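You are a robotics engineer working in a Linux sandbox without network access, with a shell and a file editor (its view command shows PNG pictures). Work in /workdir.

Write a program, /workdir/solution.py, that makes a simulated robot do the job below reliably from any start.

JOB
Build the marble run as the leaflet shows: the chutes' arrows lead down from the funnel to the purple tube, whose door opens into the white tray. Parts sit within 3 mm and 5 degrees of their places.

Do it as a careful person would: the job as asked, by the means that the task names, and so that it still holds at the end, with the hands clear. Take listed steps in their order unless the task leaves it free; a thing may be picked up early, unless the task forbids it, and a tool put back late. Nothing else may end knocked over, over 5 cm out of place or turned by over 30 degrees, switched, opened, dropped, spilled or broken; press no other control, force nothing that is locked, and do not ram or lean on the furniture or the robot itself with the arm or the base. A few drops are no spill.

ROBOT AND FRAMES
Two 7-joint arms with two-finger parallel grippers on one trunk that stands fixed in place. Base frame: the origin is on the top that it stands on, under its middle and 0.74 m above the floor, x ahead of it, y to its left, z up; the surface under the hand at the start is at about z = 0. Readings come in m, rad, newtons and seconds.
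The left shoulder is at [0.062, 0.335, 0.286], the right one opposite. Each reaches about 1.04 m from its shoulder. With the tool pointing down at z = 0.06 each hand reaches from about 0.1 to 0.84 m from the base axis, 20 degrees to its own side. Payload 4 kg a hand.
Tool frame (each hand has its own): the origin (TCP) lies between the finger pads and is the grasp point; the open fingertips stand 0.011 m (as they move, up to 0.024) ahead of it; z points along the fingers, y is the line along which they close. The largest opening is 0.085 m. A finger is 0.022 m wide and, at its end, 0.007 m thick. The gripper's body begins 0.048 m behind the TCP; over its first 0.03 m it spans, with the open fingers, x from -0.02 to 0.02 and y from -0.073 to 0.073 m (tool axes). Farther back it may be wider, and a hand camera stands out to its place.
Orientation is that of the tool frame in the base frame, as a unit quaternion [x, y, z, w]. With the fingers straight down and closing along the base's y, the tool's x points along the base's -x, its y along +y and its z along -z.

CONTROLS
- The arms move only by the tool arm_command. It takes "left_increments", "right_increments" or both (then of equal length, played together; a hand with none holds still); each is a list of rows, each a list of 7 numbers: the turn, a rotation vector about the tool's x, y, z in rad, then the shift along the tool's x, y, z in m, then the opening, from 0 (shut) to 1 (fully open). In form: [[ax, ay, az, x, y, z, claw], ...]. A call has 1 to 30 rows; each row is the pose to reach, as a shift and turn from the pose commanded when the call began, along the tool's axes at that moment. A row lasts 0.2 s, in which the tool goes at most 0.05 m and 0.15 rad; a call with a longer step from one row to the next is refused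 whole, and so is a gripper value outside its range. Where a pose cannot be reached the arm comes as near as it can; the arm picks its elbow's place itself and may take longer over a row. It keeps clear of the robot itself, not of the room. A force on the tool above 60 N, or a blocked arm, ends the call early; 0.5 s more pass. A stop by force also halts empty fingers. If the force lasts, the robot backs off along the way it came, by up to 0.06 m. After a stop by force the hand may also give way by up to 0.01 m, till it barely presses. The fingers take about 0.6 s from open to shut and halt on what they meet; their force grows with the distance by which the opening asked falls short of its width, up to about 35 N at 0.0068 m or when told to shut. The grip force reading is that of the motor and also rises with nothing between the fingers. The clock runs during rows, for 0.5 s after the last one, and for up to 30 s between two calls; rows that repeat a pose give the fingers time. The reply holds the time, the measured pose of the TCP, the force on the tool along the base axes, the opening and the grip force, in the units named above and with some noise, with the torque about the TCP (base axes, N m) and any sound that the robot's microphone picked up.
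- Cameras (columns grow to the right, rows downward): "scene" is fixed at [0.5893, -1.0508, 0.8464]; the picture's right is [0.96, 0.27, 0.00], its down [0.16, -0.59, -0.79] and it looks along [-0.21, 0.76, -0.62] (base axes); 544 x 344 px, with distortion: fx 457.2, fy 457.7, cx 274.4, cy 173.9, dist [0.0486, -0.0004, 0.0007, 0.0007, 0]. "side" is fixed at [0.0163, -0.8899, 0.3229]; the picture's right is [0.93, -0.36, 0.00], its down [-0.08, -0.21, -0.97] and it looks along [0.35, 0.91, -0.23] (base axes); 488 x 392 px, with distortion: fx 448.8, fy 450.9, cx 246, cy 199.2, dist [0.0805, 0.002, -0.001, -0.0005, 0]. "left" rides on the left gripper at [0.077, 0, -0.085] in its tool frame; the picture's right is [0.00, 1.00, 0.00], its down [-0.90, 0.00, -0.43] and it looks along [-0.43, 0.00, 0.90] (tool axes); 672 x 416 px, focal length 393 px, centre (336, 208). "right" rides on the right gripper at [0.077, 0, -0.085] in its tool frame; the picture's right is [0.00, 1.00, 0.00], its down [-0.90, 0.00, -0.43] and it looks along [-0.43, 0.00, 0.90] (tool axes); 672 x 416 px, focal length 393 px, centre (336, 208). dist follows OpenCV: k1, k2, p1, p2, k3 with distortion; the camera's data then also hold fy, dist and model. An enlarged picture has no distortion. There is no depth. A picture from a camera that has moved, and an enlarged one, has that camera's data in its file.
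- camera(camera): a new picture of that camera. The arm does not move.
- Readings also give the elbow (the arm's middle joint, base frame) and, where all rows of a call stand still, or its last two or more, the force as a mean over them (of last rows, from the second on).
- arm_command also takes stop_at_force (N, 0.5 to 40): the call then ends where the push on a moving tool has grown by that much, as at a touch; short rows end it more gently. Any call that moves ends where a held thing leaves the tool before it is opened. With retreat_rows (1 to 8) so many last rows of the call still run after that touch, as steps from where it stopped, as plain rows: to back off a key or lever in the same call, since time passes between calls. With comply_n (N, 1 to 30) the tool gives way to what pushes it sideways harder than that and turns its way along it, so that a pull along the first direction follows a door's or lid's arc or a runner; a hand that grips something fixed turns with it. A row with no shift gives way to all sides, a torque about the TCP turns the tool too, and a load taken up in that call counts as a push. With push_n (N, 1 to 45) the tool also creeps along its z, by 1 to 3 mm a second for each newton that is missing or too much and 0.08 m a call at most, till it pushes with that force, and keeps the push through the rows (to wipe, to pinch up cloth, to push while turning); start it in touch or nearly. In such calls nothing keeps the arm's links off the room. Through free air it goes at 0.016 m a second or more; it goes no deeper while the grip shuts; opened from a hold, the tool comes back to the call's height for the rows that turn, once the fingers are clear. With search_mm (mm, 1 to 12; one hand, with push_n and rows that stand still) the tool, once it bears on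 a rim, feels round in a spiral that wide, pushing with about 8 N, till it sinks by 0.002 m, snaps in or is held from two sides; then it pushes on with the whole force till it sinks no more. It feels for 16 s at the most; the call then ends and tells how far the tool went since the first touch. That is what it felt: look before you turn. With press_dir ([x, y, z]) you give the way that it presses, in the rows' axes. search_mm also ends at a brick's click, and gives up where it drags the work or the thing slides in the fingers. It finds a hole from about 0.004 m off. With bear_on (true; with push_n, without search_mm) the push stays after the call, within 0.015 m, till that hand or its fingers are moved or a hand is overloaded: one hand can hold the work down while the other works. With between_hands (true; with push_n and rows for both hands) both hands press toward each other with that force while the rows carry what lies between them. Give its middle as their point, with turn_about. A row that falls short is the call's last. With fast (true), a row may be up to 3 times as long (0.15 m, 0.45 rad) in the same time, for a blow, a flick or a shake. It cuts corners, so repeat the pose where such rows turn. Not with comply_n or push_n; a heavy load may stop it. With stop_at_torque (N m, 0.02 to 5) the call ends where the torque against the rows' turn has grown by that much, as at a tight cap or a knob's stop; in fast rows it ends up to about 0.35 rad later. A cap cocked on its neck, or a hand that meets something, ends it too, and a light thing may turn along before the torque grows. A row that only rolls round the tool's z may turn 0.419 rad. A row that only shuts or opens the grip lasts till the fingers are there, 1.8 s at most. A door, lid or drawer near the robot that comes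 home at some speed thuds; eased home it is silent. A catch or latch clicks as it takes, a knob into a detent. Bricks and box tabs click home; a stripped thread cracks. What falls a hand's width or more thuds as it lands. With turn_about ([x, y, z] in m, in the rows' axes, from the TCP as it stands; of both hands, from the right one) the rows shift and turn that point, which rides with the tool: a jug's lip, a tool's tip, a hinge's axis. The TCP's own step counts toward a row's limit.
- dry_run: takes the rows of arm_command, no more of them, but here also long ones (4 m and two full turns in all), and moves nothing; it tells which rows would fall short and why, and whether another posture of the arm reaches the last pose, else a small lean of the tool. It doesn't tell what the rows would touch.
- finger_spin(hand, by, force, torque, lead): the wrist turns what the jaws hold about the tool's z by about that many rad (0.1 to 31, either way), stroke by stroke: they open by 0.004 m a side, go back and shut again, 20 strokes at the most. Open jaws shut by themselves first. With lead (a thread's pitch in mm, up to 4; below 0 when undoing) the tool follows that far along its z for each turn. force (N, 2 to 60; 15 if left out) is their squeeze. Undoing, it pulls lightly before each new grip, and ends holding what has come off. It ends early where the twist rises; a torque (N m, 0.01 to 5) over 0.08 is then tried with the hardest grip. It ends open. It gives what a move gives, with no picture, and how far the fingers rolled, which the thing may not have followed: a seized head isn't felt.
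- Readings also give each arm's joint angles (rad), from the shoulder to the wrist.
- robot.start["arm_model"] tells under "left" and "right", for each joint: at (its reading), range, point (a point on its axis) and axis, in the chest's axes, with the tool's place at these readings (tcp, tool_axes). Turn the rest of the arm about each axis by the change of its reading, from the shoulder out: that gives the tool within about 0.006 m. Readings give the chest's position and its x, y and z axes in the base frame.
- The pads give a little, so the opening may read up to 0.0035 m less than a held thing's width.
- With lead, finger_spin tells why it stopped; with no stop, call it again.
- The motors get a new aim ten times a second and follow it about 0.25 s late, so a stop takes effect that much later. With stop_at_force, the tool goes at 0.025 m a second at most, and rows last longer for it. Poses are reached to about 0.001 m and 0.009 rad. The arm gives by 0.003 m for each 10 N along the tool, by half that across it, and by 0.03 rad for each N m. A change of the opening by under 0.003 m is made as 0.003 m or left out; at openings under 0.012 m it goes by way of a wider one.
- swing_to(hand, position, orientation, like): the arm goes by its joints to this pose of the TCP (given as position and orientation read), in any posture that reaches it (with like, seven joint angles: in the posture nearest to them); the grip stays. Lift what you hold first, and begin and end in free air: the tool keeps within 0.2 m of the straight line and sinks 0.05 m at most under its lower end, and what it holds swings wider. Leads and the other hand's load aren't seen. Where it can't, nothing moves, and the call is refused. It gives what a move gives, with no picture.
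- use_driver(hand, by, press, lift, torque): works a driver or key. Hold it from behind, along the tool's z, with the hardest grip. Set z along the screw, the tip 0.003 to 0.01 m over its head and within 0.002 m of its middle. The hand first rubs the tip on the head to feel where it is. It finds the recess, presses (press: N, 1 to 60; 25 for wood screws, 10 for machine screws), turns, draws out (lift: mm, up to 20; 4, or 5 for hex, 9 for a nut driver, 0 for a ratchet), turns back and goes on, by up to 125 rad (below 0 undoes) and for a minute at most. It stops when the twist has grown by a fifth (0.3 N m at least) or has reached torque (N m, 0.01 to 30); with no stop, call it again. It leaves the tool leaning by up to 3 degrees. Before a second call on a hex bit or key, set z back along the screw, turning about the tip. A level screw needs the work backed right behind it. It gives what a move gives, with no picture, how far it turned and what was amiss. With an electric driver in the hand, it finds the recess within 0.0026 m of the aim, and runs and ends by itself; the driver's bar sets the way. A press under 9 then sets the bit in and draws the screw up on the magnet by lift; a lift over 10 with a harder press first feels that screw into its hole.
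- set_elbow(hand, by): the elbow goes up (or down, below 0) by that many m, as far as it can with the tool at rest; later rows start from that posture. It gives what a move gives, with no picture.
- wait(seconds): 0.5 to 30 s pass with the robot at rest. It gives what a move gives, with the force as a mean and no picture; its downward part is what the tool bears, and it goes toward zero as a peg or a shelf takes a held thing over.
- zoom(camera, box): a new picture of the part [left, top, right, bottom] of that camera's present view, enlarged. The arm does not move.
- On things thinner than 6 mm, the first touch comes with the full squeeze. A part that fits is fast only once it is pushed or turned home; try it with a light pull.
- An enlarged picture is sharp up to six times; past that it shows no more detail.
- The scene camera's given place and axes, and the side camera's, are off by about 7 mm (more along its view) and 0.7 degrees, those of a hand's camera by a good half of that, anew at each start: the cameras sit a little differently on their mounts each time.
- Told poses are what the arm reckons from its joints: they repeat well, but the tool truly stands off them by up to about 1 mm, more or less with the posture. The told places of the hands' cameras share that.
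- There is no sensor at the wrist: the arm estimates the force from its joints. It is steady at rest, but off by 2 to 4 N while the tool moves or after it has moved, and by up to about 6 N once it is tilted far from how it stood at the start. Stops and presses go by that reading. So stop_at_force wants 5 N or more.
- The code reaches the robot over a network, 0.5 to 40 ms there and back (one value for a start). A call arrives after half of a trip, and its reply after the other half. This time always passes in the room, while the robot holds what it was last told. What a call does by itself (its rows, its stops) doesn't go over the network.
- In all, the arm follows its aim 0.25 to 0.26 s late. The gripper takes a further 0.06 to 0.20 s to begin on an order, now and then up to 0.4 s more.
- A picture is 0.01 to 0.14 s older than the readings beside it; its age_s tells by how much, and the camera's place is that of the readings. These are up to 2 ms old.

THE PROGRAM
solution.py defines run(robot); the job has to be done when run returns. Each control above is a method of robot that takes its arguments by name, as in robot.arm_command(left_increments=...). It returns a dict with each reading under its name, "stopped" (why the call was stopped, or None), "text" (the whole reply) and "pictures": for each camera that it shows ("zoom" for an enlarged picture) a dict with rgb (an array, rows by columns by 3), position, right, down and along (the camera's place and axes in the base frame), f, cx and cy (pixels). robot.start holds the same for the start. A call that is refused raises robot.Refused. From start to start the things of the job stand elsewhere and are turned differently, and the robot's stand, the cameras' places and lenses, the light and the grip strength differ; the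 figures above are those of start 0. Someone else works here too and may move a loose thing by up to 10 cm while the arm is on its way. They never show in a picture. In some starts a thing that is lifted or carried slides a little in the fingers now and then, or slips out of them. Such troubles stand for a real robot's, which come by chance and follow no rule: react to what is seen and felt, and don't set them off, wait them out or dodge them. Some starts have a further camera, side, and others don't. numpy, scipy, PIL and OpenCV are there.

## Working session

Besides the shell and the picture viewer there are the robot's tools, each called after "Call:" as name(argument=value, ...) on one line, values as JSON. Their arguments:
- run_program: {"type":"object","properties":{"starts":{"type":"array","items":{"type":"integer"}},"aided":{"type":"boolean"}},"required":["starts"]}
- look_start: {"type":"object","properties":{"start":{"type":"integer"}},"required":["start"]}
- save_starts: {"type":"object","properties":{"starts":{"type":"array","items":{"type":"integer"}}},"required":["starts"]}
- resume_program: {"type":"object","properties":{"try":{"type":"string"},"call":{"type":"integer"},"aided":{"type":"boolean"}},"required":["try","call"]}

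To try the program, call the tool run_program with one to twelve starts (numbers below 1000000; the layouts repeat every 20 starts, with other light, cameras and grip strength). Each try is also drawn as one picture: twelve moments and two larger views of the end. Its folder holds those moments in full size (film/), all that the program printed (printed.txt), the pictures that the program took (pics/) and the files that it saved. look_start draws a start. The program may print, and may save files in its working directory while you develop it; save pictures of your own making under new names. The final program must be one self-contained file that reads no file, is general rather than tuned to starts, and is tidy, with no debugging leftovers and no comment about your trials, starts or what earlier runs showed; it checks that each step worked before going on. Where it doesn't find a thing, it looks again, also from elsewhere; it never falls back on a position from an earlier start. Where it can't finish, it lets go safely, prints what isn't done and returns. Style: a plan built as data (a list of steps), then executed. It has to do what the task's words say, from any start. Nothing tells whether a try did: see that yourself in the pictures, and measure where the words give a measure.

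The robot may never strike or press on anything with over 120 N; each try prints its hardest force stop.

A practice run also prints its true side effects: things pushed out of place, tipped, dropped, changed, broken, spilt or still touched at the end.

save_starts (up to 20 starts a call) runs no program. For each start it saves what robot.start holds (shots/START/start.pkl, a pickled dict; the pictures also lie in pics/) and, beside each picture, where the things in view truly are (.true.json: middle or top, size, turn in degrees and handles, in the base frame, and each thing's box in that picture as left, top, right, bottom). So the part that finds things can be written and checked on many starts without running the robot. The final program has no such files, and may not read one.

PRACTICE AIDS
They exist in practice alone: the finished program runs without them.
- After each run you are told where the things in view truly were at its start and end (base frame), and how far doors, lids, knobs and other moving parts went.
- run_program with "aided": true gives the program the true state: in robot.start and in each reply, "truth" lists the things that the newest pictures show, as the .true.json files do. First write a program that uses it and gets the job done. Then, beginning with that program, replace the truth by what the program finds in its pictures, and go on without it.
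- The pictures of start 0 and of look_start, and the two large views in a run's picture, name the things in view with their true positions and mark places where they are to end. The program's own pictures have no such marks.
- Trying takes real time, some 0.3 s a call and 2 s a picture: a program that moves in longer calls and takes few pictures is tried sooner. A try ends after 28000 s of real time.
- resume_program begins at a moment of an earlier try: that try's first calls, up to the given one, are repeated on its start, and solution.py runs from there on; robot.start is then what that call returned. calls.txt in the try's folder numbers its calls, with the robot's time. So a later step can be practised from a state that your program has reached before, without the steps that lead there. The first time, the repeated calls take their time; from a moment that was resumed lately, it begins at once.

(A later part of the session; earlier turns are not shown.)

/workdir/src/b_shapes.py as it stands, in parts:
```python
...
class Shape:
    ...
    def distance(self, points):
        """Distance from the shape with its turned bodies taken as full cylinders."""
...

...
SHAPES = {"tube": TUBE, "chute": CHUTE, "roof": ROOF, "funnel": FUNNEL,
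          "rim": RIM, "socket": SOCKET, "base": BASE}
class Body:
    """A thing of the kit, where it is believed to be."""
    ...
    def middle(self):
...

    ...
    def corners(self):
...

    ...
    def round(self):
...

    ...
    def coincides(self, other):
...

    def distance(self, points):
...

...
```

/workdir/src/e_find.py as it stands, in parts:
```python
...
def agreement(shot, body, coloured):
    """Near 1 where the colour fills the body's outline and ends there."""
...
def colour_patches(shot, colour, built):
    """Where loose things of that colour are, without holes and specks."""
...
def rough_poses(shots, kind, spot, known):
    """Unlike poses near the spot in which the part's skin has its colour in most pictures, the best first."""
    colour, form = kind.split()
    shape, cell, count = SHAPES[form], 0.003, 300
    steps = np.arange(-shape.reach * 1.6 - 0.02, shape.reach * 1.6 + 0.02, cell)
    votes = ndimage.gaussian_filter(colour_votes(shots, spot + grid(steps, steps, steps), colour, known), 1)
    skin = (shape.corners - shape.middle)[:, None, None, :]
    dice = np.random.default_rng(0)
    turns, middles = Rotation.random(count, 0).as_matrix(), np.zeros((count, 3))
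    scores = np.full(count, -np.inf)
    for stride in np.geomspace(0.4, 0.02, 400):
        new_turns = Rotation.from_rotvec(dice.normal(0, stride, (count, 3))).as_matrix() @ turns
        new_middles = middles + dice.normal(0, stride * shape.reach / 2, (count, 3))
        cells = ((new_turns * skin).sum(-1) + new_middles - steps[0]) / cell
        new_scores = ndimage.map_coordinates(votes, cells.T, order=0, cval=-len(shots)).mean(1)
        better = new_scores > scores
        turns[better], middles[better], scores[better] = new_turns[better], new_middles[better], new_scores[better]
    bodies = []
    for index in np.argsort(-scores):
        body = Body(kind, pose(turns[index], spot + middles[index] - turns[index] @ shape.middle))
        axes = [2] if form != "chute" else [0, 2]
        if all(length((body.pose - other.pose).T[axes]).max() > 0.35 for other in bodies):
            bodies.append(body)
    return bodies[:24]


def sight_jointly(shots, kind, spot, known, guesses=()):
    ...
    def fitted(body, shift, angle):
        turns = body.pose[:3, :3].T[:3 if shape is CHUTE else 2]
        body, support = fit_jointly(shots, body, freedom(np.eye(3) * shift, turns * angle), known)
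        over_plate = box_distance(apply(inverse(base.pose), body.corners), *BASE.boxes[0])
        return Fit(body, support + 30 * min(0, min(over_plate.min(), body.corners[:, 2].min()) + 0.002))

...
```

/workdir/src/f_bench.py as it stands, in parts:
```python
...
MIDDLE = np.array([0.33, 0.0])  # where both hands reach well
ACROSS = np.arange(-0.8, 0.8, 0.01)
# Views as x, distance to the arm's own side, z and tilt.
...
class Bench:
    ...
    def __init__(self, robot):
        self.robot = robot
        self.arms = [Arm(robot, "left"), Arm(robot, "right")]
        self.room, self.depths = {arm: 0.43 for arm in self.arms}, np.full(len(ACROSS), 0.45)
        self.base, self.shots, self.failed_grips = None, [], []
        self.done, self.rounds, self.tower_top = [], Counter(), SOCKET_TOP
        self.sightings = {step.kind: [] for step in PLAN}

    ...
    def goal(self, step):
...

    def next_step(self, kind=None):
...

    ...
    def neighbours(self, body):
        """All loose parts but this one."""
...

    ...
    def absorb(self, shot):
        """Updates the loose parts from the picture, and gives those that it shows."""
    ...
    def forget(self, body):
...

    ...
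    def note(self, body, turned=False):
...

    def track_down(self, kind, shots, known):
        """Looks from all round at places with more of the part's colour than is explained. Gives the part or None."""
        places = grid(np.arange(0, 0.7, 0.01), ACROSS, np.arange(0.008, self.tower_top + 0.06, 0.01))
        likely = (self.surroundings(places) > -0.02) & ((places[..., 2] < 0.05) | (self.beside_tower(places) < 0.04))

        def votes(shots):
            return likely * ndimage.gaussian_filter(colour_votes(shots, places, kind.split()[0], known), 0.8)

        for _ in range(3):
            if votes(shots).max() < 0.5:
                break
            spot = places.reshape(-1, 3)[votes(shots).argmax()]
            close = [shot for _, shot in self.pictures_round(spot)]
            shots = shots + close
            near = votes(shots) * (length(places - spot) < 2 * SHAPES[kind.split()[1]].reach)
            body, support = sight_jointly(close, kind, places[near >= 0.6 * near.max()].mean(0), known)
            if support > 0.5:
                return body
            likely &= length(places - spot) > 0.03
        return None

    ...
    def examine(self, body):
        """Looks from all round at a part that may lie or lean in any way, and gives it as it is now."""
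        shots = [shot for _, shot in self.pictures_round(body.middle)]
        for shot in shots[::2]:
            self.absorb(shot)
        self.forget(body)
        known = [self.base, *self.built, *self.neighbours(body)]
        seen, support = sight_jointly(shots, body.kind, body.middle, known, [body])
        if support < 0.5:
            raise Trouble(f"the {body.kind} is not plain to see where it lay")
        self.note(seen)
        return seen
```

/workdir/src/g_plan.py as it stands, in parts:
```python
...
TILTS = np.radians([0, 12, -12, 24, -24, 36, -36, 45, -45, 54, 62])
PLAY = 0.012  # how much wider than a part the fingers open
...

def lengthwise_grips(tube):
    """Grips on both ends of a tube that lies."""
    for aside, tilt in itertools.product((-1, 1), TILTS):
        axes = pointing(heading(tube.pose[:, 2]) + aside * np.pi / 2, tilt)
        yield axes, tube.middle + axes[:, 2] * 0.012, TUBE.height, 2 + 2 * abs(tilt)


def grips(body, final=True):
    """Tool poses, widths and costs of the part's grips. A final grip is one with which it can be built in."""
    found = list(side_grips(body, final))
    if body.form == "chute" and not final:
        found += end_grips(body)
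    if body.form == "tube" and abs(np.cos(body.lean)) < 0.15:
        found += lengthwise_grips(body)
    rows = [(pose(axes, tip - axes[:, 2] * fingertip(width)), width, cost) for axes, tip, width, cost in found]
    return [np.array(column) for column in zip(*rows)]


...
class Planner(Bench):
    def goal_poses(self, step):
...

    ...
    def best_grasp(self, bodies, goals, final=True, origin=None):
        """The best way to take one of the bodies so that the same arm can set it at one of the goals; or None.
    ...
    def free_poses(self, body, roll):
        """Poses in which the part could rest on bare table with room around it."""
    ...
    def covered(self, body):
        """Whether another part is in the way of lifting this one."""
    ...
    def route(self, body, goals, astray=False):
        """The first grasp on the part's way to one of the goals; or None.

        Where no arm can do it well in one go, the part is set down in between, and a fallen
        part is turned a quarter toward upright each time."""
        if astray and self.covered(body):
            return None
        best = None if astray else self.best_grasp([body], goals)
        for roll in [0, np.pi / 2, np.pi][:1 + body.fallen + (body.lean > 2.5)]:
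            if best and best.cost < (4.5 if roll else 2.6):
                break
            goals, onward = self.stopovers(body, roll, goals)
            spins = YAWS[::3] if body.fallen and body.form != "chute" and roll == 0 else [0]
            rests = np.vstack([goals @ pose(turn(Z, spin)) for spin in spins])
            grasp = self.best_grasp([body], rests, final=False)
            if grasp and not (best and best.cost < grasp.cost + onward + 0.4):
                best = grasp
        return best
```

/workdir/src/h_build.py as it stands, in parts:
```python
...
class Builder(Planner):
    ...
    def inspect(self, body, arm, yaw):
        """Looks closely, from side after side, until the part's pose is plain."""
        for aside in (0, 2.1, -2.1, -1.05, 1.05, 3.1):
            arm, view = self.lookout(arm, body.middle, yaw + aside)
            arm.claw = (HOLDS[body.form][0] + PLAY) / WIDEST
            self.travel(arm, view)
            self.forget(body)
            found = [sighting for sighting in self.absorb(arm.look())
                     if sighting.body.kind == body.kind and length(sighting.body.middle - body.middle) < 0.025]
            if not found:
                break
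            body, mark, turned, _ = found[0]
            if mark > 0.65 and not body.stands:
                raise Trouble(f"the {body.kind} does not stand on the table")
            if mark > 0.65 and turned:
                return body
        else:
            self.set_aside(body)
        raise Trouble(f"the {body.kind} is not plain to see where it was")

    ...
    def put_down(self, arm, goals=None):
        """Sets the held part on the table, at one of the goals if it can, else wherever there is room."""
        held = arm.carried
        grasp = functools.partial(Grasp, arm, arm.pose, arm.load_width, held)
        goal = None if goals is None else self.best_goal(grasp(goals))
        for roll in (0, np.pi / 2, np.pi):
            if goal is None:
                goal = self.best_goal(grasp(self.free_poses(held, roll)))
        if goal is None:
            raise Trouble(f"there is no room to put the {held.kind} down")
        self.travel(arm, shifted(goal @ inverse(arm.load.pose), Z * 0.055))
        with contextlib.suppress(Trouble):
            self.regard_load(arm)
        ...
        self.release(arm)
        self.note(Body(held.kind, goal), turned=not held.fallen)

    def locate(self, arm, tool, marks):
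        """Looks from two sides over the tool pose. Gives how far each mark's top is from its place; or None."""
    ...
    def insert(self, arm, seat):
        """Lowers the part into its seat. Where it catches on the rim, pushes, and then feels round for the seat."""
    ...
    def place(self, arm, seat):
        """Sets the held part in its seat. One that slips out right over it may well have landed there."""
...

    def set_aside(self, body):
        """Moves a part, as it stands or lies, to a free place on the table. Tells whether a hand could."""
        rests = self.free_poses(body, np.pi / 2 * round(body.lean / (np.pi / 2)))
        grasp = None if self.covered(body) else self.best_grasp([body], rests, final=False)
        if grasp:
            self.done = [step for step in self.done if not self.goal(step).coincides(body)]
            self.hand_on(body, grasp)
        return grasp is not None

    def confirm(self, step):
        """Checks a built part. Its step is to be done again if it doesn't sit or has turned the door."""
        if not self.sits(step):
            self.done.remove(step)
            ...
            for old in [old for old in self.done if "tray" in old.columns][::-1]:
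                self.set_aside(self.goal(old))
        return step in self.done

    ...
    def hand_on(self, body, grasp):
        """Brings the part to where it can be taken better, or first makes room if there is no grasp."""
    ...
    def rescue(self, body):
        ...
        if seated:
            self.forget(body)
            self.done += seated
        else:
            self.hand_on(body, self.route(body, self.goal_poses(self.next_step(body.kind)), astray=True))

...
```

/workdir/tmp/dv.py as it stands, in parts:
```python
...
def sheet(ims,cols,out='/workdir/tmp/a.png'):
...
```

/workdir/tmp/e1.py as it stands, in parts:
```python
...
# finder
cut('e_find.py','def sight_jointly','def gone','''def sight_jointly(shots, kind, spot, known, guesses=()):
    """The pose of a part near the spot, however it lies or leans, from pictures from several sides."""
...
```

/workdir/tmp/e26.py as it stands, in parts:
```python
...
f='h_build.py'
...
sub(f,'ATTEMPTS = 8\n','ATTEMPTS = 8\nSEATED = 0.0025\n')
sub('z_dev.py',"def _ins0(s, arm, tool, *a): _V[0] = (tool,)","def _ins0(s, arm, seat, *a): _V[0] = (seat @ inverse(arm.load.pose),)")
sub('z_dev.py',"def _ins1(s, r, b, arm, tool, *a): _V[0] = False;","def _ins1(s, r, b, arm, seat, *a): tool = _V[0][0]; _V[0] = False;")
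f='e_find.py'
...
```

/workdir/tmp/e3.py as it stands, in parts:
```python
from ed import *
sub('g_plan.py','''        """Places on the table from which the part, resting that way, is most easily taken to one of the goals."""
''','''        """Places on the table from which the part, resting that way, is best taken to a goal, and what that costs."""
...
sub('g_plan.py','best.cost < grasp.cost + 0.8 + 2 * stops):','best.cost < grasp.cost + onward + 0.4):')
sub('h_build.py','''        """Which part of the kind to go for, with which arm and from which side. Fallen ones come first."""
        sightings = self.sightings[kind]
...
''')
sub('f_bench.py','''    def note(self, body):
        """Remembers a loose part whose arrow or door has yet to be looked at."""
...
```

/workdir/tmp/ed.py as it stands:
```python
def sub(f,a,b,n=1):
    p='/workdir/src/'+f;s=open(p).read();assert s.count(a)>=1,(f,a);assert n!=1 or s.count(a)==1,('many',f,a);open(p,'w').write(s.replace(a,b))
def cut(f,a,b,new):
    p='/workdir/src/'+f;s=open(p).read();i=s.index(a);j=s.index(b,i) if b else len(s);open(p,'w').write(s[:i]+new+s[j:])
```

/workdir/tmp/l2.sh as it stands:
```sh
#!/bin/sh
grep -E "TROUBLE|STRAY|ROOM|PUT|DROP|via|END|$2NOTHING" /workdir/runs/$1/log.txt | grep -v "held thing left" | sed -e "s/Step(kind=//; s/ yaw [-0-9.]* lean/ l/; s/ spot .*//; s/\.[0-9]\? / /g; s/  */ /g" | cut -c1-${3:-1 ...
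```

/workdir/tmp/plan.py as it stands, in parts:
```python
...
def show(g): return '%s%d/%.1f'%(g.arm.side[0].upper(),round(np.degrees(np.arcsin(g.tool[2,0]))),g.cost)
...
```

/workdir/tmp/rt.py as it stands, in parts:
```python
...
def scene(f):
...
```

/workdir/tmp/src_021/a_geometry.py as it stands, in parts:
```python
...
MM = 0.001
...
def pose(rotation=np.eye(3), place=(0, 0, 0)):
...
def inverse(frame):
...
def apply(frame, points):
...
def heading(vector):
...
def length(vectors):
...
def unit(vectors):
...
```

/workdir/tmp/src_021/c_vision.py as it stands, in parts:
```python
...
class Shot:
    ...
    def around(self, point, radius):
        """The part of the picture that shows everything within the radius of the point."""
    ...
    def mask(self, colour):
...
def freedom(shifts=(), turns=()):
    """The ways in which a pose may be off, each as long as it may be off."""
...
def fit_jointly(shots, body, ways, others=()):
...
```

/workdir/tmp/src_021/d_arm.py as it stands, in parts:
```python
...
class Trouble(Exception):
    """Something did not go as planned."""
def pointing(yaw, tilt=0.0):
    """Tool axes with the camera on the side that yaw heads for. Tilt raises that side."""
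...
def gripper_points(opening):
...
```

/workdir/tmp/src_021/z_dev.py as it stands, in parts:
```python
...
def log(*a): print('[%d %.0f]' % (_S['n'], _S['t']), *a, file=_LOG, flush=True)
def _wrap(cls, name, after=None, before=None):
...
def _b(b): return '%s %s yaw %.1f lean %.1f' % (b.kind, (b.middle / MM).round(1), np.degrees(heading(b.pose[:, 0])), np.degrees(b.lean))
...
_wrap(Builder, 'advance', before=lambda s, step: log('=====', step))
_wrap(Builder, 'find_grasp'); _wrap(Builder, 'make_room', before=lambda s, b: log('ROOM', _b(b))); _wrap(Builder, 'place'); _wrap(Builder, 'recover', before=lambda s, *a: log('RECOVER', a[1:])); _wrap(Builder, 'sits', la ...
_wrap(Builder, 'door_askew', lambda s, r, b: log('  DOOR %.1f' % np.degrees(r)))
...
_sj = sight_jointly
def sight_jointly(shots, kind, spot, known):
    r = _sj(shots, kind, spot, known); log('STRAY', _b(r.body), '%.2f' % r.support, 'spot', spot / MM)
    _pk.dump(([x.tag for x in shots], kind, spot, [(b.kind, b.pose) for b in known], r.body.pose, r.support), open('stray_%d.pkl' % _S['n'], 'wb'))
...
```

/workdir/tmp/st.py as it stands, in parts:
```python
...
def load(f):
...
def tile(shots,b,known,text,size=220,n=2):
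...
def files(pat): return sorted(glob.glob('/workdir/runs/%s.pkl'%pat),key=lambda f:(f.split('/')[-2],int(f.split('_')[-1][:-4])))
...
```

```bash
cd /workdir && cat > tmp/e4.py <<'E'
from ed import *
cut('h_build.py','    def set_aside','    def confirm','''    def set_aside(self, body):
        """Moves a loose or built part, as it stands or lies, to a free place. Tells whether a hand could."""
        before, self.done = self.done, [step for step in self.done if not self.goal(step).coincides(body)]
        rests = self.free_poses(body, np.pi / 2 * round(body.lean / (np.pi / 2)))
        grasp = None if self.covered(body) else self.best_grasp([body], rests, final=False)
        if grasp is None:
            self.done = before
        else:
            self.hand_on(body, grasp)
        return grasp is not None

''')
sub('h_build.py','''                self.set_aside(self.goal(old))
''','''                if not self.set_aside(self.goal(old)):
                    raise Trouble(f"the door is askew and no hand can take the {old.kind} off again")
''')
sub('h_build.py','if mark > 0.65 and not body.stands:','if mark > 0.75 and not body.stands:')
sub('h_build.py','''            self.done += seated
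        else:
''','''            self.done += seated
        elif not body.stands:
''')
sub('f_bench.py','''        for shot in shots[::2]:
            self.absorb(shot)
        self.forget(body)
''','''        self.forget(body)
        alike = self.sightings[body.kind]
        for shot in shots[::2]:
            self.absorb(shot)
        self.sightings[body.kind] = alike
''')
sub('z_dev.py',"_wrap(Builder, 'find_grasp'); ","_wrap(Builder, 'set_aside', lambda s, r, b, body: log('ASIDE', _b(body), r)); _wrap(Builder, 'rescue', before=lambda s, b: log('RESCUE', _b(b))); ")
sub('z_dev.py',"log('RECOVER', a[1:])","log('RECOVER')")
sub('z_dev.py',"def sight_jointly(shots, kind, spot, known):\n    r = _sj(shots, kind, spot, known);","def sight_jointly(shots, kind, spot, known, g=()):\n    r = _sj(shots, kind, spot, known, g);")
E
cd tmp && python3 e4.py && cd .. && ./mk.sh && cat > tmp/sj.py <<'E'
from st import *
from multiprocessing import Pool
def one(f):
    shots,kind,spot,known,b,sup=load(f);t=time.time();r=sight_jointly(shots,kind,spot,known)
    txt='%s/%s %.2f>%.2f l%.0f z%.0f'%(f.split('/')[-2][9:],f.split('_')[-1][:-4],sup,r.support,np.degrees(r.body.lean),r.body.middle[2]/MM)
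    d=length(r.body.ends-b.ends).max()/MM;print(txt,kind,'moved %.1f'%d,'%.0fs'%(time.time()-t),flush=True)
    return tile(shots,r.body,known,txt,190) if d>2 or r.support<.7 else []
if __name__=='__main__':
    ims=sum(Pool(2).map(one,sum((files(a) for a in sys.argv[1:]),[]),1),[]);sheet(ims,8)
E
cd tmp && OMP_NUM_THREADS=1 timeout 560 python3 sj.py "021*/stray_*"
```

```text
1987 solution.py
120/261 0.83>0.84 l90 z17 purple tube moved 0.3 8s
120/200 0.83>0.80 l90 z33 purple tube moved 0.1 8s
120/377 0.88>0.91 l91 z18 yellow tube moved 0.4 6s
120/461 0.23>0.82 l90 z34 yellow tube moved 53.2 8s
120/477 0.81>0.82 l90 z34 yellow tube moved 0.0 8s
120/510 0.45>0.83 l90 z18 purple tube moved 42.4 7s
120/544 0.46>0.87 l90 z18 purple tube moved 30.7 8s
120/577 0.45>0.87 l89 z18 purple tube moved 42.2 7s
121/290 0.95>0.95 l0 z37 yellow tube moved 0.0 5s
121/393 0.90>0.91 l90 z17 yellow tube moved 0.0 6s
123/396 0.48>0.75 l91 z18 red chute moved 110.2 30s
123/408 0.70>0.77 l90 z18 red chute moved 110.0 31s
123/499 0.84>0.84 l0 z192 red chute moved 0.0 27s
123/559 0.73>0.73 l84 z167 red chute moved 0.0 28s
125/321 0.95>0.95 l1 z40 yellow tube moved 0.0 6s
125/379 0.89>0.89 l90 z18 yellow tube moved 0.0 6s
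125/253 0.88>0.88 l4 z109 blue chute moved 0.0 29s
125/609 0.94>0.94 l1 z40 yellow tube moved 0.0 6s
125/666 0.92>0.92 l90 z18 yellow tube moved 0.0 6s
125/541 0.93>0.92 l4 z109 blue chute moved 0.0 28s
125/822 0.89>0.92 l90 z18 yellow tube moved 0.4 6s
125/943 0.91>0.91 l90 z18 yellow tube moved 0.0 6s
125/905 0.92>0.92 l4 z109 blue chute moved 0.0 29s
125/1031 0.92>0.92 l4 z109 blue chute moved 0.0 29s
125/1082 0.75>0.75 l90 z31 green chute moved 0.0 36s
125/1211 0.36>0.68 l63 z79 green chute moved 119.0 30s
125/1391 0.82>0.85 l90 z18 purple tube moved 0.3 7s
125/1478 0.85>0.87 l90 z34 purple tube moved 0.3 8s
125/1566 0.54>0.83 l90 z17 purple tube moved 45.3 8s
125/1224 0.80>0.80 l64 z79 green chute moved 0.0 32s
128/105 0.84>0.86 l91 z17 purple tube moved 0.1 8s
128/175 0.87>0.91 l90 z34 purple tube moved 0.3 8s
128/343 0.96>0.96 l0 z48 yellow tube moved 0.0 6s
128/505 0.75>0.75 l90 z18 blue chute moved 0.0 32s
130/416 0.73>0.74 l91 z17 red chute moved 0.0 31s
130/478 0.73>0.73 l90 z17 red chute moved 0.3 31s
130/539 0.26>0.80 l90 z17 red chute moved 133.0 30s
130/585 0.78>0.78 l90 z18 red chute moved 0.0 33s
130/555 0.22>0.77 l90 z18 red chute moved 130.9 34s
130/712 0.50>0.50 l2 z222 pink roof moved 0.4 6s
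130/737 0.51>0.51 l63 z218 pink roof moved 1.0 5s
```

View /workdir/tmp/a.png

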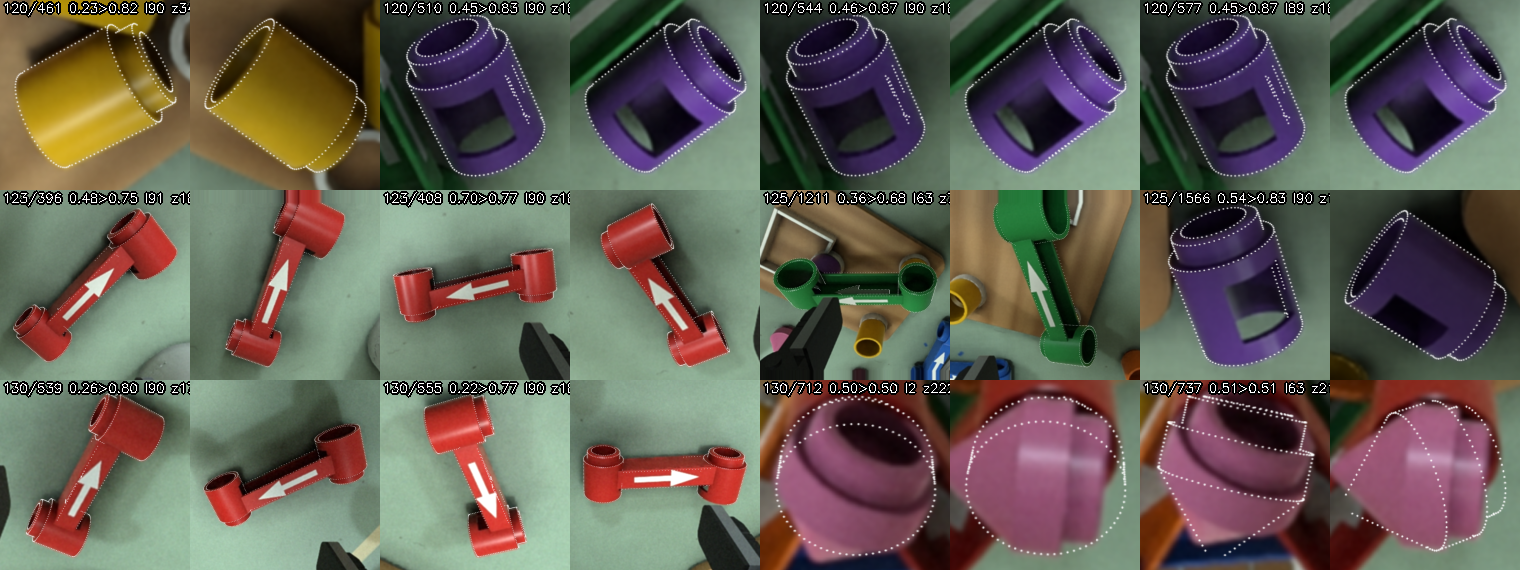

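```bash
cd /workdir/tmp && cat > t1.py <<'E'
from st import *
ims=[]
for f in files('021_start130/stray_7*'):
    shots,kind,spot,known,b,sup=load(f)
    R=rough_poses(shots,kind,spot,known)
    for r in R:
        x=fit_jointly(shots,r,freedom(np.eye(3)*.006,r.pose[:3,:3].T[:2]*.25),known)
        print((r.middle/MM).round(),'l%.0f h%.0f'%(np.degrees(r.lean),np.degrees(heading(r.pose[:,2]))),'->',(x.body.middle/MM).round(),'l%.0f h%.0f'%(np.degrees(x.body.lean),np.degrees(heading(x.body.pose[:,2]))),'%.2f'%x.support)
    for s in shots:
        p=s.around(spot,.03);ims.append(cv2.resize(np.clip(p.rgb[...,::-1]*1.3,0,255).astype(np.uint8),(200,200)))
    for s in shots:
        p=s.around(spot,.03);ims.append(cv2.resize(np.dstack([colour_patches(p,'pink',known),p.mask('pink'),p.mask('red')]).astype(np.uint8)*255,(200,200)))
    print()
sheet(ims,5)
E
python3 t1.py
```

```text
[382.  70. 203.] l179 h-123 -> [381.  70. 210.] l161 h-46 0.38
[382.  70. 219.] l1 h-163 -> [380.  71. 222.] l3 h-11 0.50
[384.  64. 205.] l141 h-64 -> [381.  70. 210.] l159 h-47 0.38
[388.  77. 205.] l134 h36 -> [383.  73. 211.] l142 h36 0.37
[389.  70. 207.] l123 h1 -> [385.  70. 212.] l123 h-9 0.39

[381.  70. 204.] l179 h-112 -> [381.  70. 210.] l170 h-24 0.34
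[381.  71. 220.] l1 h159 -> [380.  71. 222.] l5 h-38 0.49
[389.  74. 204.] l131 h22 -> [383.  72. 210.] l144 h24 0.40
[385.  70. 208.] l54 h-26 -> [383.  69. 217.] l65 h-23 0.44
```

View /workdir/tmp/a.png

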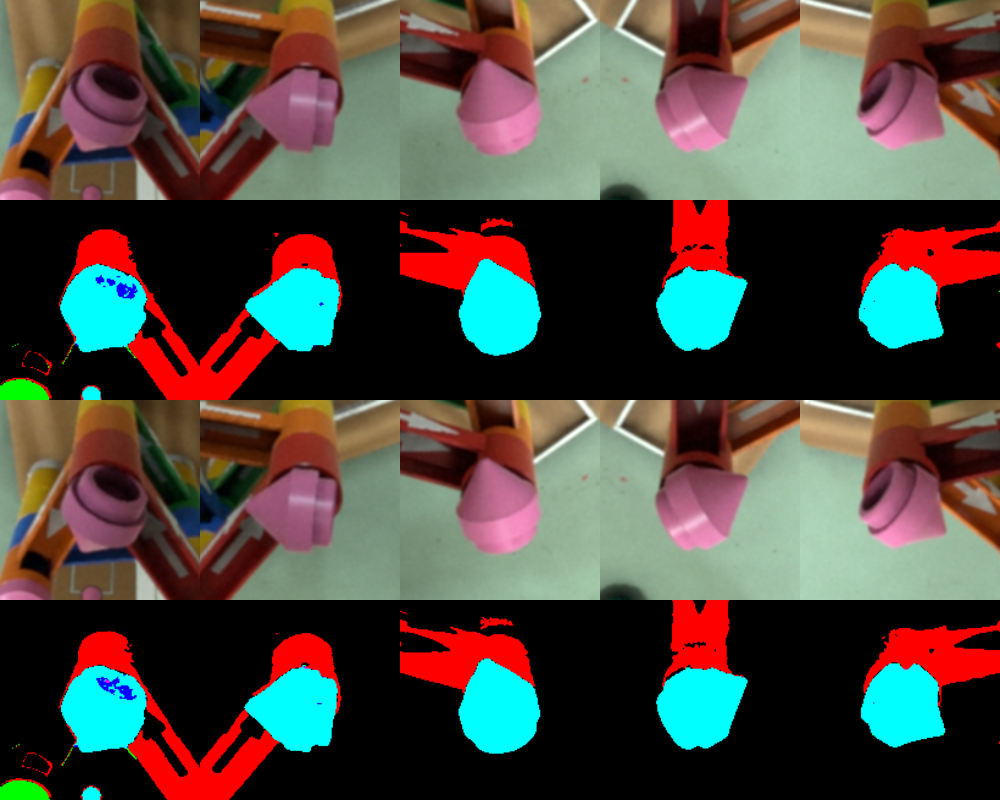

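```bash
cd /workdir/tmp && cat > e5.py <<'E'
from ed import *
sub('e_find.py','''    scores = np.full(count, -np.inf)
''','''    scores, agility = np.full(count, -np.inf), np.linspace(0, 1, count)[:, None] ** 3
''')
sub('e_find.py','dice.normal(0, stride, (count, 3))).as_matrix()','dice.normal(0, stride * agility, (count, 3))).as_matrix()')
sub('e_find.py','''    return bodies[:24]
''','''    views = [shot.around(spot, 2 * shape.reach) for shot in shots]
    views = [(view, colour_patches(view, colour, known)) for view in views]
    return sorted(bodies, key=lambda body: -sum(agreement(view, body, coloured) for view, coloured in views))[:16]
''')
sub('e_find.py','shape, cell, count = SHAPES[form], 0.003, 300','shape, cell, count = SHAPES[form], 0.003, 400')
E
python3 e5.py; python3 t1.py | head -18; OMP_NUM_THREADS=1 timeout 560 python3 sj.py "021*/stray_*"
```

```text
[385.  68. 212.] l92 h-21 -> [385.  68. 216.] l92 h-26 0.84
[382.  70. 219.] l1 h-118 -> [380.  71. 222.] l3 h-16 0.50
[383.  71. 217.] l22 h1 -> [382.  69. 221.] l24 h-33 0.50
[385.  70. 204.] l156 h2 -> [382.  72. 210.] l157 h23 0.35
[379.  71. 205.] l159 h133 -> [378.  72. 211.] l155 h150 0.36
[385.  68. 206.] l133 h-33 -> [383.  68. 212.] l125 h-45 0.41
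[382.  66. 206.] l145 h-70 -> [381.  70. 210.] l160 h-49 0.38
[382.  70. 203.] l179 h-123 -> [381.  70. 210.] l162 h-37 0.36
[379.  69. 204.] l154 h-172 -> [379.  72. 209.] l170 h136 0.36
[378.  67. 205.] l144 h-132 -> [379.  69. 210.] l156 h-110 0.37
[383.  74. 204.] l153 h67 -> [381.  72. 209.] l164 h30 0.37
[385.  66. 208.] l114 h-50 -> [383.  68. 212.] l124 h-45 0.42
[381.  66. 208.] l118 h-92 -> [380.  66. 213.] l121 h-81 0.38
[381.  77. 206.] l131 h94 -> [379.  75. 213.] l134 h99 0.32
[380.  69. 207.] l103 h-150 -> [375.  69. 214.] l108 h-153 0.34
[376.  73. 205.] l138 h160 -> [377.  72. 210.] l151 h156 0.37

[381.  70. 219.] l1 h170 -> [380.  71. 222.] l5 h-41 0.48
120/261 0.83>0.84 l90 z17 purple tube moved 0.3 11s
120/200 0.83>0.80 l90 z33 purple tube moved 0.1 12s
120/377 0.88>0.91 l91 z18 yellow tube moved 0.4 10s
120/461 0.23>0.82 l90 z34 yellow tube moved 53.2 12s
120/477 0.81>0.82 l90 z34 yellow tube moved 0.0 10s
120/510 0.45>0.88 l90 z18 purple tube moved 42.4 10s
120/544 0.46>0.87 l90 z18 purple tube moved 30.8 11s
120/577 0.45>0.88 l90 z18 purple tube moved 42.3 10s
121/290 0.95>0.95 l1 z37 yellow tube moved 0.0 8s
121/393 0.90>0.91 l90 z17 yellow tube moved 0.0 9s
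123/396 0.48>0.75 l91 z18 red chute moved 110.2 32s
123/408 0.70>0.77 l90 z18 red chute moved 110.0 33s
123/499 0.84>0.84 l0 z192 red chute moved 0.0 30s
123/559 0.73>0.73 l84 z167 red chute moved 0.0 30s
125/321 0.95>0.96 l1 z40 yellow tube moved 0.0 9s
125/379 0.89>0.89 l90 z18 yellow tube moved 0.1 9s
125/253 0.88>0.88 l4 z109 blue chute moved 0.0 32s
125/609 0.94>0.94 l1 z40 yellow tube moved 0.1 9s
125/541 0.93>0.93 l4 z109 blue chute moved 0.0 29s
125/666 0.92>0.93 l91 z18 yellow tube moved 0.3 9s
125/822 0.89>0.92 l90 z18 yellow tube moved 0.4 8s
125/943 0.91>0.91 l90 z18 yellow tube moved 0.1 9s
125/905 0.92>0.92 l4 z109 blue chute moved 0.0 31s
125/1031 0.92>0.92 l4 z109 blue chute moved 0.0 32s
125/1082 0.75>0.75 l90 z31 green chute moved 0.0 39s
125/1211 0.36>0.73 l64 z79 green chute moved 119.0 33s
125/1391 0.82>0.85 l90 z18 purple tube moved 0.3 11s
125/1224 0.80>0.80 l64 z79 green chute moved 0.0 36s
125/1478 0.85>0.87 l90 z34 purple tube moved 0.3 12s
125/1566 0.54>0.84 l90 z17 purple tube moved 45.3 10s
128/105 0.84>0.88 l91 z17 purple tube moved 0.1 10s
128/343 0.96>0.96 l0 z48 yellow tube moved 0.0 10s
128/175 0.87>0.91 l90 z34 purple tube moved 0.3 11s
128/505 0.75>0.75 l90 z18 blue chute moved 0.0 35s
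130/416 0.73>0.74 l91 z17 red chute moved 0.0 35s
130/539 0.26>0.80 l90 z17 red chute moved 133.0 35s
130/478 0.73>0.73 l90 z17 red chute moved 0.3 36s
130/555 0.22>0.77 l90 z18 red chute moved 130.9 36s
130/585 0.78>0.78 l90 z18 red chute moved 0.0 36s
130/712 0.50>0.84 l92 z216 pink roof moved 35.4 9s
130/737 0.51>0.80 l93 z216 pink roof moved 13.0 9s
```

```bash
cd /workdir/tmp && cat > e6.py <<'E'
from ed import *
sub('e_find.py','freedom(np.eye(3) * shift, turns * angle)','freedom(np.diag([1, 1, 1.5]) * shift, turns * angle)')
sub('f_bench.py','''            if support > 0.5:
                return body
''','''            if support > PLAIN:
                return body
''')
sub('f_bench.py','''        if support < 0.5:
            raise Trouble(f"the {body.kind} is not plain to see where it lay")''','''        if support < PLAIN:
            raise Trouble(f"the {body.kind} is not plain to see where it lay")''')
sub('f_bench.py','''ACROSS = ''','''PLAIN = 0.56  # the share of a stray part's edges that has to be seen
ACROSS = ''')
E
python3 e6.py; cd ..; ./mk.sh; export OMP_NUM_THREADS=1; (timeout 570 python3 tmp/fake.py 5 p=0.3 near=0.6 seed=3 door=1 > tmp/o1.txt 2>&1 &  timeout 570 python3 tmp/fake.py 0 p=0.15 near=0.6 seed=4 twist=4 shove=7 > tmp/o2.txt 2>&1; wait); cat tmp/o1.txt tmp/o2.txt | cut -c1-400; tail -n2 tmp/fk5/log.txt tmp/fk0/log.txt
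```

```text
1990 solution.py
   fell green chute [ 404.5 -104.7   36. ] lean 180 on base [86. 60. 36.]
Trying again, as a part does not sit as it should.
Trying again, as a part does not sit as it should.
   fell blue chute [ 472.9 -106.9   36. ] lean 180 on base [114. 104.  36.]
Trying again, as a part does not sit as it should.
The marble run is built.
END [('blu', 0, 70, 112), ('gre', -27, 23, 76), ('ora', 28, 23, 148), ('pin', 0, -25, 217), ('pin', 55, 70, 181), ('pur', 0, -25, 40), ('red', -28, 23, 184), ('tea', -55, 70, 217), ('yel', 0, -25, 112), ('yel', -55, 70, 40), ('yel', 55, 70, 40), ('yel', -55, 70, 148), ('yel', 55, 70, 76)]
==> tmp/fk5/log.txt <==
[874 1066] ===== Step(kind='green chute', level=1, columns=('left', 'tray'))
[874 1066] RESCUE pink roof [307.5 239.   33.2] yaw 107.7 lean 64.6

==> tmp/fk0/log.txt <==
[687 785]   SITS teal funnel True
[691 790] END real 339 cpu 334 pics 230
```

```bash
cd /workdir; grep -E "TROUBLE|STRAY|ROOM|PUT|DROP|via|END|=====|RESCUE|ASIDE|SITS.*False|DOOR|SEARCH" tmp/fk5/log.txt | sed -e "s/Step(kind=//; s/ yaw [-0-9.]* lean/ l/; s/ spot .*//; s/\.[0-9]\? / /g; s/  */ /g" | cut -c1-100 | head -150
```

```text
[43 47] ===== 'purple tube', level=0, columns=('tray',))
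[62 70] DROP purple tube [ 0.28 -0.06 0.15]
[62 72] TROUBLE fly the left arm stopped on its way: the held thing left the tool
[65 74] ===== 'purple tube', level=0, columns=('tray',))
[65 74] SEARCH purple tube
[73 81] TROUBLE inspect the purple tube does not stand on the table
[75 83] ===== 'purple tube', level=0, columns=('tray',))
[75 83] RESCUE purple tube [152 171 22 ] l 180.0
[87 99] STRAY purple tube [152 171 22.1] l 179 0.78
[89 101] pick right cost 0.26 yaw -179 tilt -0 via w 36 tip [ 0 -0 41.]
[98 111] PUT purple tube [466 -10 22 ] l 180 tilt 0
[98 111] ===== 'purple tube', level=0, columns=('tray',))
[98 111] RESCUE purple tube [466 -10 22 ] l 180.0
[110 127] STRAY purple tube [465 -10 22.1] l 179 0.76
[112 128] pick right cost 0.14 yaw 172 tilt 0 via w 36 tip [ 0 -0 41.]
[121 137] PUT purple tube [476 -69 22 ] l 180 tilt -0
[121 137] ===== 'purple tube', level=0, columns=('tray',))
[121 137] RESCUE purple tube [476 -69 22 ] l 180.0
[133 154] STRAY purple tube [476 -70 22.1] l 180 0.79
[135 155] pick right cost 0.13 yaw 171 tilt 0 via w 36 tip [-0 -0 41.]
[144 165] PUT purple tube [444 26 22 ] l 180 tilt 0
[144 165] ===== 'purple tube', level=0, columns=('tray',))
[144 165] RESCUE purple tube [444 26 22 ] l 180.0
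[157 184] STRAY purple tube [444 26 22.1] l 180 0.78
[159 185] pick left cost 0.14 yaw 108 tilt -0 via w 36 tip [ 0 -0 41.]
[168 195] PUT purple tube [ 296 -118 22 ] l 180 tilt -0
[168 195] ===== 'purple tube', level=0, columns=('tray',))
[168 195] RESCUE purple tube [ 296 -118 22 ] l 180.0
[180 212] STRAY purple tube [ 296 -118 22.1] l 180 0.78
[182 213] pick left cost 0.13 yaw 83 tilt -0 via w 36 tip [ 0 -0 41.]
[191 223] PUT purple tube [461 25 22 ] l 180 tilt -0
[191 223] ===== 'purple tube', level=0, columns=('tray',))
[191 223] RESCUE purple tube [461 25 22 ] l 180.0
[203 240] STRAY purple tube [461 25 22.1] l 179 0.78
[205 241] pick left cost 0.13 yaw 110 tilt 0 via w 36 tip [ 0 -0 41.]
[214 251] PUT purple tube [ 286 -131 22 ] l 180 tilt -0
[214 251] ===== 'purple tube', level=0, columns=('tray',))
[214 251] RESCUE purple tube [ 286 -131 22 ] l 180.0
[226 268] STRAY purple tube [ 286 -131 22.1] l 179 0.77
[230 276] pick left cost 4.17 yaw 175 tilt -36 via w 36 tip [ 0 -2 32.]
[241 293] PUT purple tube [451 41 18 ] l 90 tilt 50
[241 293] ===== 'purple tube', level=0, columns=('tray',))
[241 293] RESCUE purple tube [451 41 18 ] l 90.0
[253 309] STRAY purple tube [451 41 18.2] l 90 0.80
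[255 311] pick left cost 2.15 yaw 86 tilt -36 via w 36 tip [-0 -9 22.]
[264 322] PUT purple tube [494 -23 22 ] l 0 tilt 54
[264 322] ===== 'purple tube', level=0, columns=('tray',))
[294 359] DOOR 0.5
[294 359] ===== 'yellow tube', level=0, columns=('left',))
[315 380] ===== 'yellow tube', level=0, columns=('right',))
[330 389] DROP yellow tube [0.35 0.09 0.07]
[330 391] TROUBLE insert the yellow tube left the fingers over its seat
[338 400] SITS yellow tube False
[338 400] TROUBLE advance a part does not sit as it should
[360 421] DOOR 12.4
[362 424] pick left cost 0.85 yaw -105 tilt 0 via w 36 tip [-0 0 16.]
[371 434] PUT purple tube [ 257 -138 22 ] l 0 tilt 0
[371 434] ASIDE purple tube [261 146 40 ] l 0 True
[375 437] ===== 'purple tube', level=0, columns=('tray',))
[375 437] SEARCH yellow tube
[400 464] STRAY yellow tube [254 345 18.3] l 90 0.86
[425 492] DOOR 1.0
[425 492] ===== 'yellow tube', level=0, columns=('right',))
[425 492] RESCUE yellow tube [254 345 18.3] l 90.0
[435 503] STRAY yellow tube [254 345 18.3] l 89 0.85
[439 513] pick right cost 6.20 yaw 141 tilt 0 via w 44 tip [ 0 -12 22.]
[448 524] PUT yellow tube [434 7 18 ] l 90 tilt -0
[448 524] ===== 'yellow tube', level=0, columns=('right',))
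[448 524] RESCUE yellow tube [434 7 18 ] l 90.0
[460 542] STRAY yellow tube [434 7 18.2] l 89 0.83
[465 550] pick right cost 3.11 yaw 145 tilt 45 via w 36 tip [ 0 -7 20.]
[474 562] PUT yellow tube [468 -5 22 ] l 0 tilt -45
[474 562] ===== 'yellow tube', level=0, columns=('right',))
[495 581] ===== 'green chute', level=1, columns=('left', 'tray'))
[520 611] DOOR 1.1
[520 611] ===== 'yellow tube', level=1, columns=('right',))
[543 637] ===== 'blue chute', level=2, columns=('right', 'left'))
[565 671] ===== 'yellow tube', level=2, columns=('tray',))
[587 695] ===== 'orange chute', level=3, columns=('tray', 'right'))
[608 721] ===== 'yellow tube', level=3, columns=('left',))
[630 747] ===== 'pink roof', level=4, columns=('right',))
[651 765] ===== 'red chute', level=4, columns=('left', 'tray'))
[672 788] ===== 'pink roof', level=5, columns=('tray',))
[687 801] DROP pink roof [0.26 0.15 0.25]
[687 802] TROUBLE insert the pink roof left the fingers over its seat
[695 811] SITS pink roof False
[695 811] TROUBLE advance a part does not sit as it should
[718 828] ===== 'pink roof', level=5, columns=('tray',))
[718 828] SEARCH pink roof
[726 838] ROOM pink roof [307 230 21 ] l 64.7
[728 841] pick left cost 0.19 yaw 28 tilt 0 via w 26 tip [ 0 0 10.]
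[737 852] PUT red chute [400 -37 22 ] l 0 tilt 0
[737 852] ASIDE red chute [309 173 184 ] l 0 True
[737 852] ===== 'red chute', level=4, columns=('left', 'tray'))
[737 852] RESCUE pink roof [307 230 21 ] l 64.7
[748 870] STRAY pink roof [307 239 33.3] l 64 0.93
[748 870] ROOM pink roof [307 239 33.3] l 64.4
[750 872] pick left cost 0.28 yaw 120 tilt 0 via w 36 tip [ 0 -0 16.]
[759 884] PUT yellow tube [ 246 -134 22 ] l 0 tilt 0
[759 884] ASIDE yellow tube [358 198 148 ] l 0 True
[759 884] ===== 'yellow tube', level=3, columns=('left',))
[759 884] RESCUE pink roof [307 239 33.3] l 64.4
[771 905] STRAY pink roof [307 239 33.3] l 64 0.91
[771 905] ROOM pink roof [307 239 33.3] l 64.2
[773 907] pick left cost 1.07 yaw 105 tilt 0 via w 36 tip [0 0 9.]
[782 918] PUT pink roof [ 418 -144 19 ] l 0 tilt -0
[782 918] ASIDE pink roof [354 88 181 ] l 0 True
[782 918] ===== 'yellow tube', level=3, columns=('left',))
[782 918] RESCUE pink roof [307 239 33.3] l 64.2
[794 940] STRAY pink roof [307 239 33.3] l 64 0.91
[794 940] ROOM pink roof [307 239 33.3] l 64.2
[797 945] pick left cost 0.34 yaw -32 tilt 0 via w 26 tip [ 0 0 10.]
[806 957] PUT orange chute [ 366 -231 22 ] l 0 tilt 0
[806 957] ASIDE orange chute [307 118 148 ] l 0 True
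[806 957] ===== 'orange chute', level=3, columns=('tray', 'right'))
[806 957] RESCUE pink roof [307 239 33.3] l 64.2
[817 976] STRAY pink roof [307 239 33.2] l 64 0.91
[817 976] ROOM pink roof [307 239 33.2] l 64.4
[819 978] pick left cost 0.18 yaw 88 tilt 0 via w 26 tip [-0 0 10.]
[828 989] PUT blue chute [469 222 22 ] l 0 tilt 0
[828 989] ASIDE blue chute [356 143 112 ] l 0 True
[828 989] ===== 'blue chute', level=2, columns=('right', 'left'))
[828 989] RESCUE pink roof [307 239 33.2] l 64.4
[840 1013] STRAY pink roof [307 239 33.2] l 64 0.92
[840 1013] ROOM pink roof [307 239 33.2] l 64.5
[842 1016] pick left cost 0.49 yaw 105 tilt 0 via w 36 tip [ 0 -0 16.]
[851 1027] PUT yellow tube [ 132 -136 22 ] l 0 tilt 0
[851 1027] ASIDE yellow tube [261 147 112 ] l 0 True
[851 1027] ===== 'blue chute', level=2, columns=('right', 'left'))
[851 1027] RESCUE pink roof [307 239 33.2] l 64.5
[863 1051] STRAY pink roof [307 239 33.2] l 64 0.91
[863 1051] ROOM pink roof [307 239 33.2] l 64.6
[865 1055] pick left cost 0.42 yaw 28 tilt 0 via w 26 tip [ 0 -0 10.]
[874 1066] PUT green chute [474 115 22 ] l 0 tilt 0
[874 1066] ASIDE green chute [309 173 76 ] l 0 True
[874 1066] ===== 'green chute', level=1, columns=('left', 'tray'))
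[874 1066] RESCUE pink roof [307 239 33.2] l 64.6
```

```bash
cd /workdir; mkdir -p tmp/x_start5; cp tmp/fk5/stray_863.pkl tmp/fk5/stray_748.pkl tmp/fk5/stray_110.pkl tmp/x_start5/; python3 tmp/why.py ../tmp/x_start5/stray_863 | cut -c1-700; python3 - <<'E'
import sys;sys.path.insert(0,'tmp')
from rt import *
b,body,_=scene('/workdir/tmp/x_start5/stray_863.pkl')
print(b.covered(body),apply(inverse(b.base.pose),body.middle)/MM)
for o in b.built+b.neighbours(body): print(o.kind,(o.middle/MM).round(),round(o.distance(body.corners).min()/MM))
tools,w,c=grips(body,False)
for t,x in list(zip(tools,w))[:88:4]:
    local=gripper_points(x+PLAY);P=apply(t,local);m=0.1*np.clip(length(local)-.04,0,.08)
    print(round(np.degrees(heading(t[:,0]))),round(np.degrees(np.arcsin(t[2,0]))),[(o.kind,round(float((o.distance(np.maximum(P,(-1,-1,o.middle[2])))-m).min()/MM),1)) for o in [b.base]+b.built+b.neighbours(body) if (o.distance(np.maximum(P,(-1,-1,o.middle[2])))-m).min()<.004])
E
```

```text
pink roof [307. 239.  33.] axis heading 18 depth 0.49
  left 88 strain ok 38 crowd ok 0 both []
  right 88 strain ok 56 crowd ok 0 both []
False [-93.38  18.13  33.19]
yellow tube [358. 199.  40.] 32
purple tube [261. 147.  40.] 62
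yellow tube [354.  89.  40.] 121
green chute [310. 173.  76.] 38
yellow tube [354.  89.  76.] 123
yellow tube [ 132. -137.   22.] 374
yellow tube [ 247. -134.   22.] 339
blue chute [519. 262.  22.] 128
orange chute [ 366. -232.   22.] 392
pink roof [ 419. -144.   19.] 363
red chute [401. -37.  22.] 253
teal funnel [  95. -220.   19.] 455
-162 0 [('green chute', -3.1)]
-162 12 [('yellow tube', 2.8), ('green chute', -12.9)]
-162 -12 [('green chute', -3.0)]
-162 24 [('yellow tube', -2.6), ('green chute', -18.0)]
-162 -24 [('green chute', -3.9)]
-162 36 [('yellow tube', -9.2), ('green chute', -17.1)]
-162 -36 [('purple tube', 2.0), ('green chute', -15.0)]
-162 45 [('yellow tube', -14.5), ('green chute', -17.8)]
-162 -45 [('wooden base', 0.9), ('purple tube', -6.5), ('green chute', -19.9)]
-162 54 [('yellow tube', -16.1), ('green chute', -17.8)]
-162 62 [('yellow tube', -16.0), ('green chute', -17.0), ('blue chute', -5.1)]
18 0 [('green chute', -3.1)]
18 12 [('green chute', -3.0)]
18 -12 [('yellow tube', 2.8), ('green chute', -12.9)]
18 24 [('green chute', -3.9)]
18 -24 [('yellow tube', -2.6), ('green chute', -18.0)]
18 36 [('purple tube', 2.0), ('green chute', -15.0)]
18 -36 [('yellow tube', -9.2), ('green chute', -17.1), ('blue chute', 3.3)]
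18 45 [('purple tube', -6.5), ('green chute', -19.9)]
18 -45 [('yellow tube', -14.5), ('green chute', -17.8), ('blue chute', -8.0)]
18 54 [('purple tube', -14.3), ('green chute', -19.6)]
18 62 [('wooden base', -6.1), ('purple tube', -16.2), ('green chute', -19.4)]Traceback (most recent call last):
  File "/workdir/tmp/why.py", line 14, in <module>
    b,body,_=scene('/workdir/runs/%s.pkl'%n);why(b,body)
                                             ~~~^^^^^^^^
  File "/workdir/tmp/why.py", line 11, in why
    fp=b.free_poses(body,roll);goals=b.stopovers(body,roll,goals);print('  roll',roll,len(fp),len(goals),[(*(g[:2,3]*100).round().astype(int).tolist(),round(np.degrees(heading(g[:,0])))) for g in goals][:30])
                                                                                                                                                       ~~~~~^^^^^^^^^^^^^^^^^^^^^^^^^^^^^
TypeError: type numpy.ndarray doesn't define __round__ method
```

```bash
cd /workdir/tmp && cat > e7.py <<'E'
from ed import *
cut('g_plan.py','def lengthwise_grips','def grips','''def lengthwise_grips(body):
    """Grips on both ends of a round part that lies."""
    along = unit(body.pose[:3, 2] * (1, 1, 0))
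    extent = (body.corners - body.middle) @ along
    middle = body.middle + along * (extent.min() + extent.max()) / 2
    for aside, tilt in itertools.product((-1, 1), TILTS):
        axes = pointing(heading(along) + aside * np.pi / 2, tilt)
        drop = middle[2] - body.corners[:, 2].min() - 0.004 - 0.011 * abs(np.sin(tilt))
        yield axes, middle + axes[:, 2] * drop / np.cos(tilt), np.ptp(extent), 2 + 2 * abs(tilt)


''')
sub('g_plan.py','if body.form == "tube" and abs(np.cos(body.lean)) < 0.15:','if body.form != "chute" and np.sin(body.lean) > 0.65:')
sub('g_plan.py','''            if best and best.cost < (4.5 if roll else 2.6):
''','''            if best and (best.cost < (4.5 if roll else 2.6) or length(body.middle - self.last_put) < 0.03):
''')
sub('f_bench.py','self.base, self.shots, self.failed_grips = None, [], []','self.base, self.shots, self.failed_grips, self.last_put = None, [], [], np.zeros(3)')
sub('h_build.py','''        self.note(Body(held.kind, goal), turned=not held.fallen)
''','''        self.note(Body(held.kind, goal), turned=not held.fallen)
        self.last_put = apply(goal, held.shape.middle)
''')
E
python3 e7.py; cd ..; ./mk.sh; sed -i 's/goals=b.stopovers(body,roll,goals)/goals,_=b.stopovers(body,roll,goals)/' tmp/why.py; python3 - <<'E'
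import sys;sys.path.insert(0,'tmp')
from rt import *
for n in (748,863,110):
    b,body,_=scene('/workdir/tmp/x_start5/stray_%d.pkl'%n);g=b.route(body,b.goal_poses(b.next_step(body.kind)),True);print(len(b.done),g and (show(g),g.width))
E
python3 tmp/fl.py
```

```text
1995 solution.py
10 None
5 None
0 ('L0/0.8', np.float64(0.036))
0 
1 
2 
3 
4 
5 tR-36/4.1
6 
   yellow tube carry right lw 0.52(q6) gap 0.012 other 0.25 
   green chute look right lw 0.54(q2) gap 0.012 other 0.25 
   yellow tube carry right lw 0.48(q6) gap 0.011 other 0.25 
   blue chute look right lw 0.54(q2) gap 0.011 other 0.24 bL-24/2.4>-24
7 
8 
9 
   blue chute approach right lw 0.48(q4) gap 0.012 other 0.16 
   blue chute approach right lw 0.81(q4) gap 0.012 other 0.20 
   blue chute carry right lw 0.63(q4) gap 0.012 other 0.15
10 
11 
12 
   blue chute approach left lw 0.09(q4) gap 0.014 other 0.58 
   blue chute carry left lw 0.13(q4) gap 0.014 other 0.32
13 
14 
15 bL-24/2.7>-24
16 
17 bL-45/2.7
18 
19 
```

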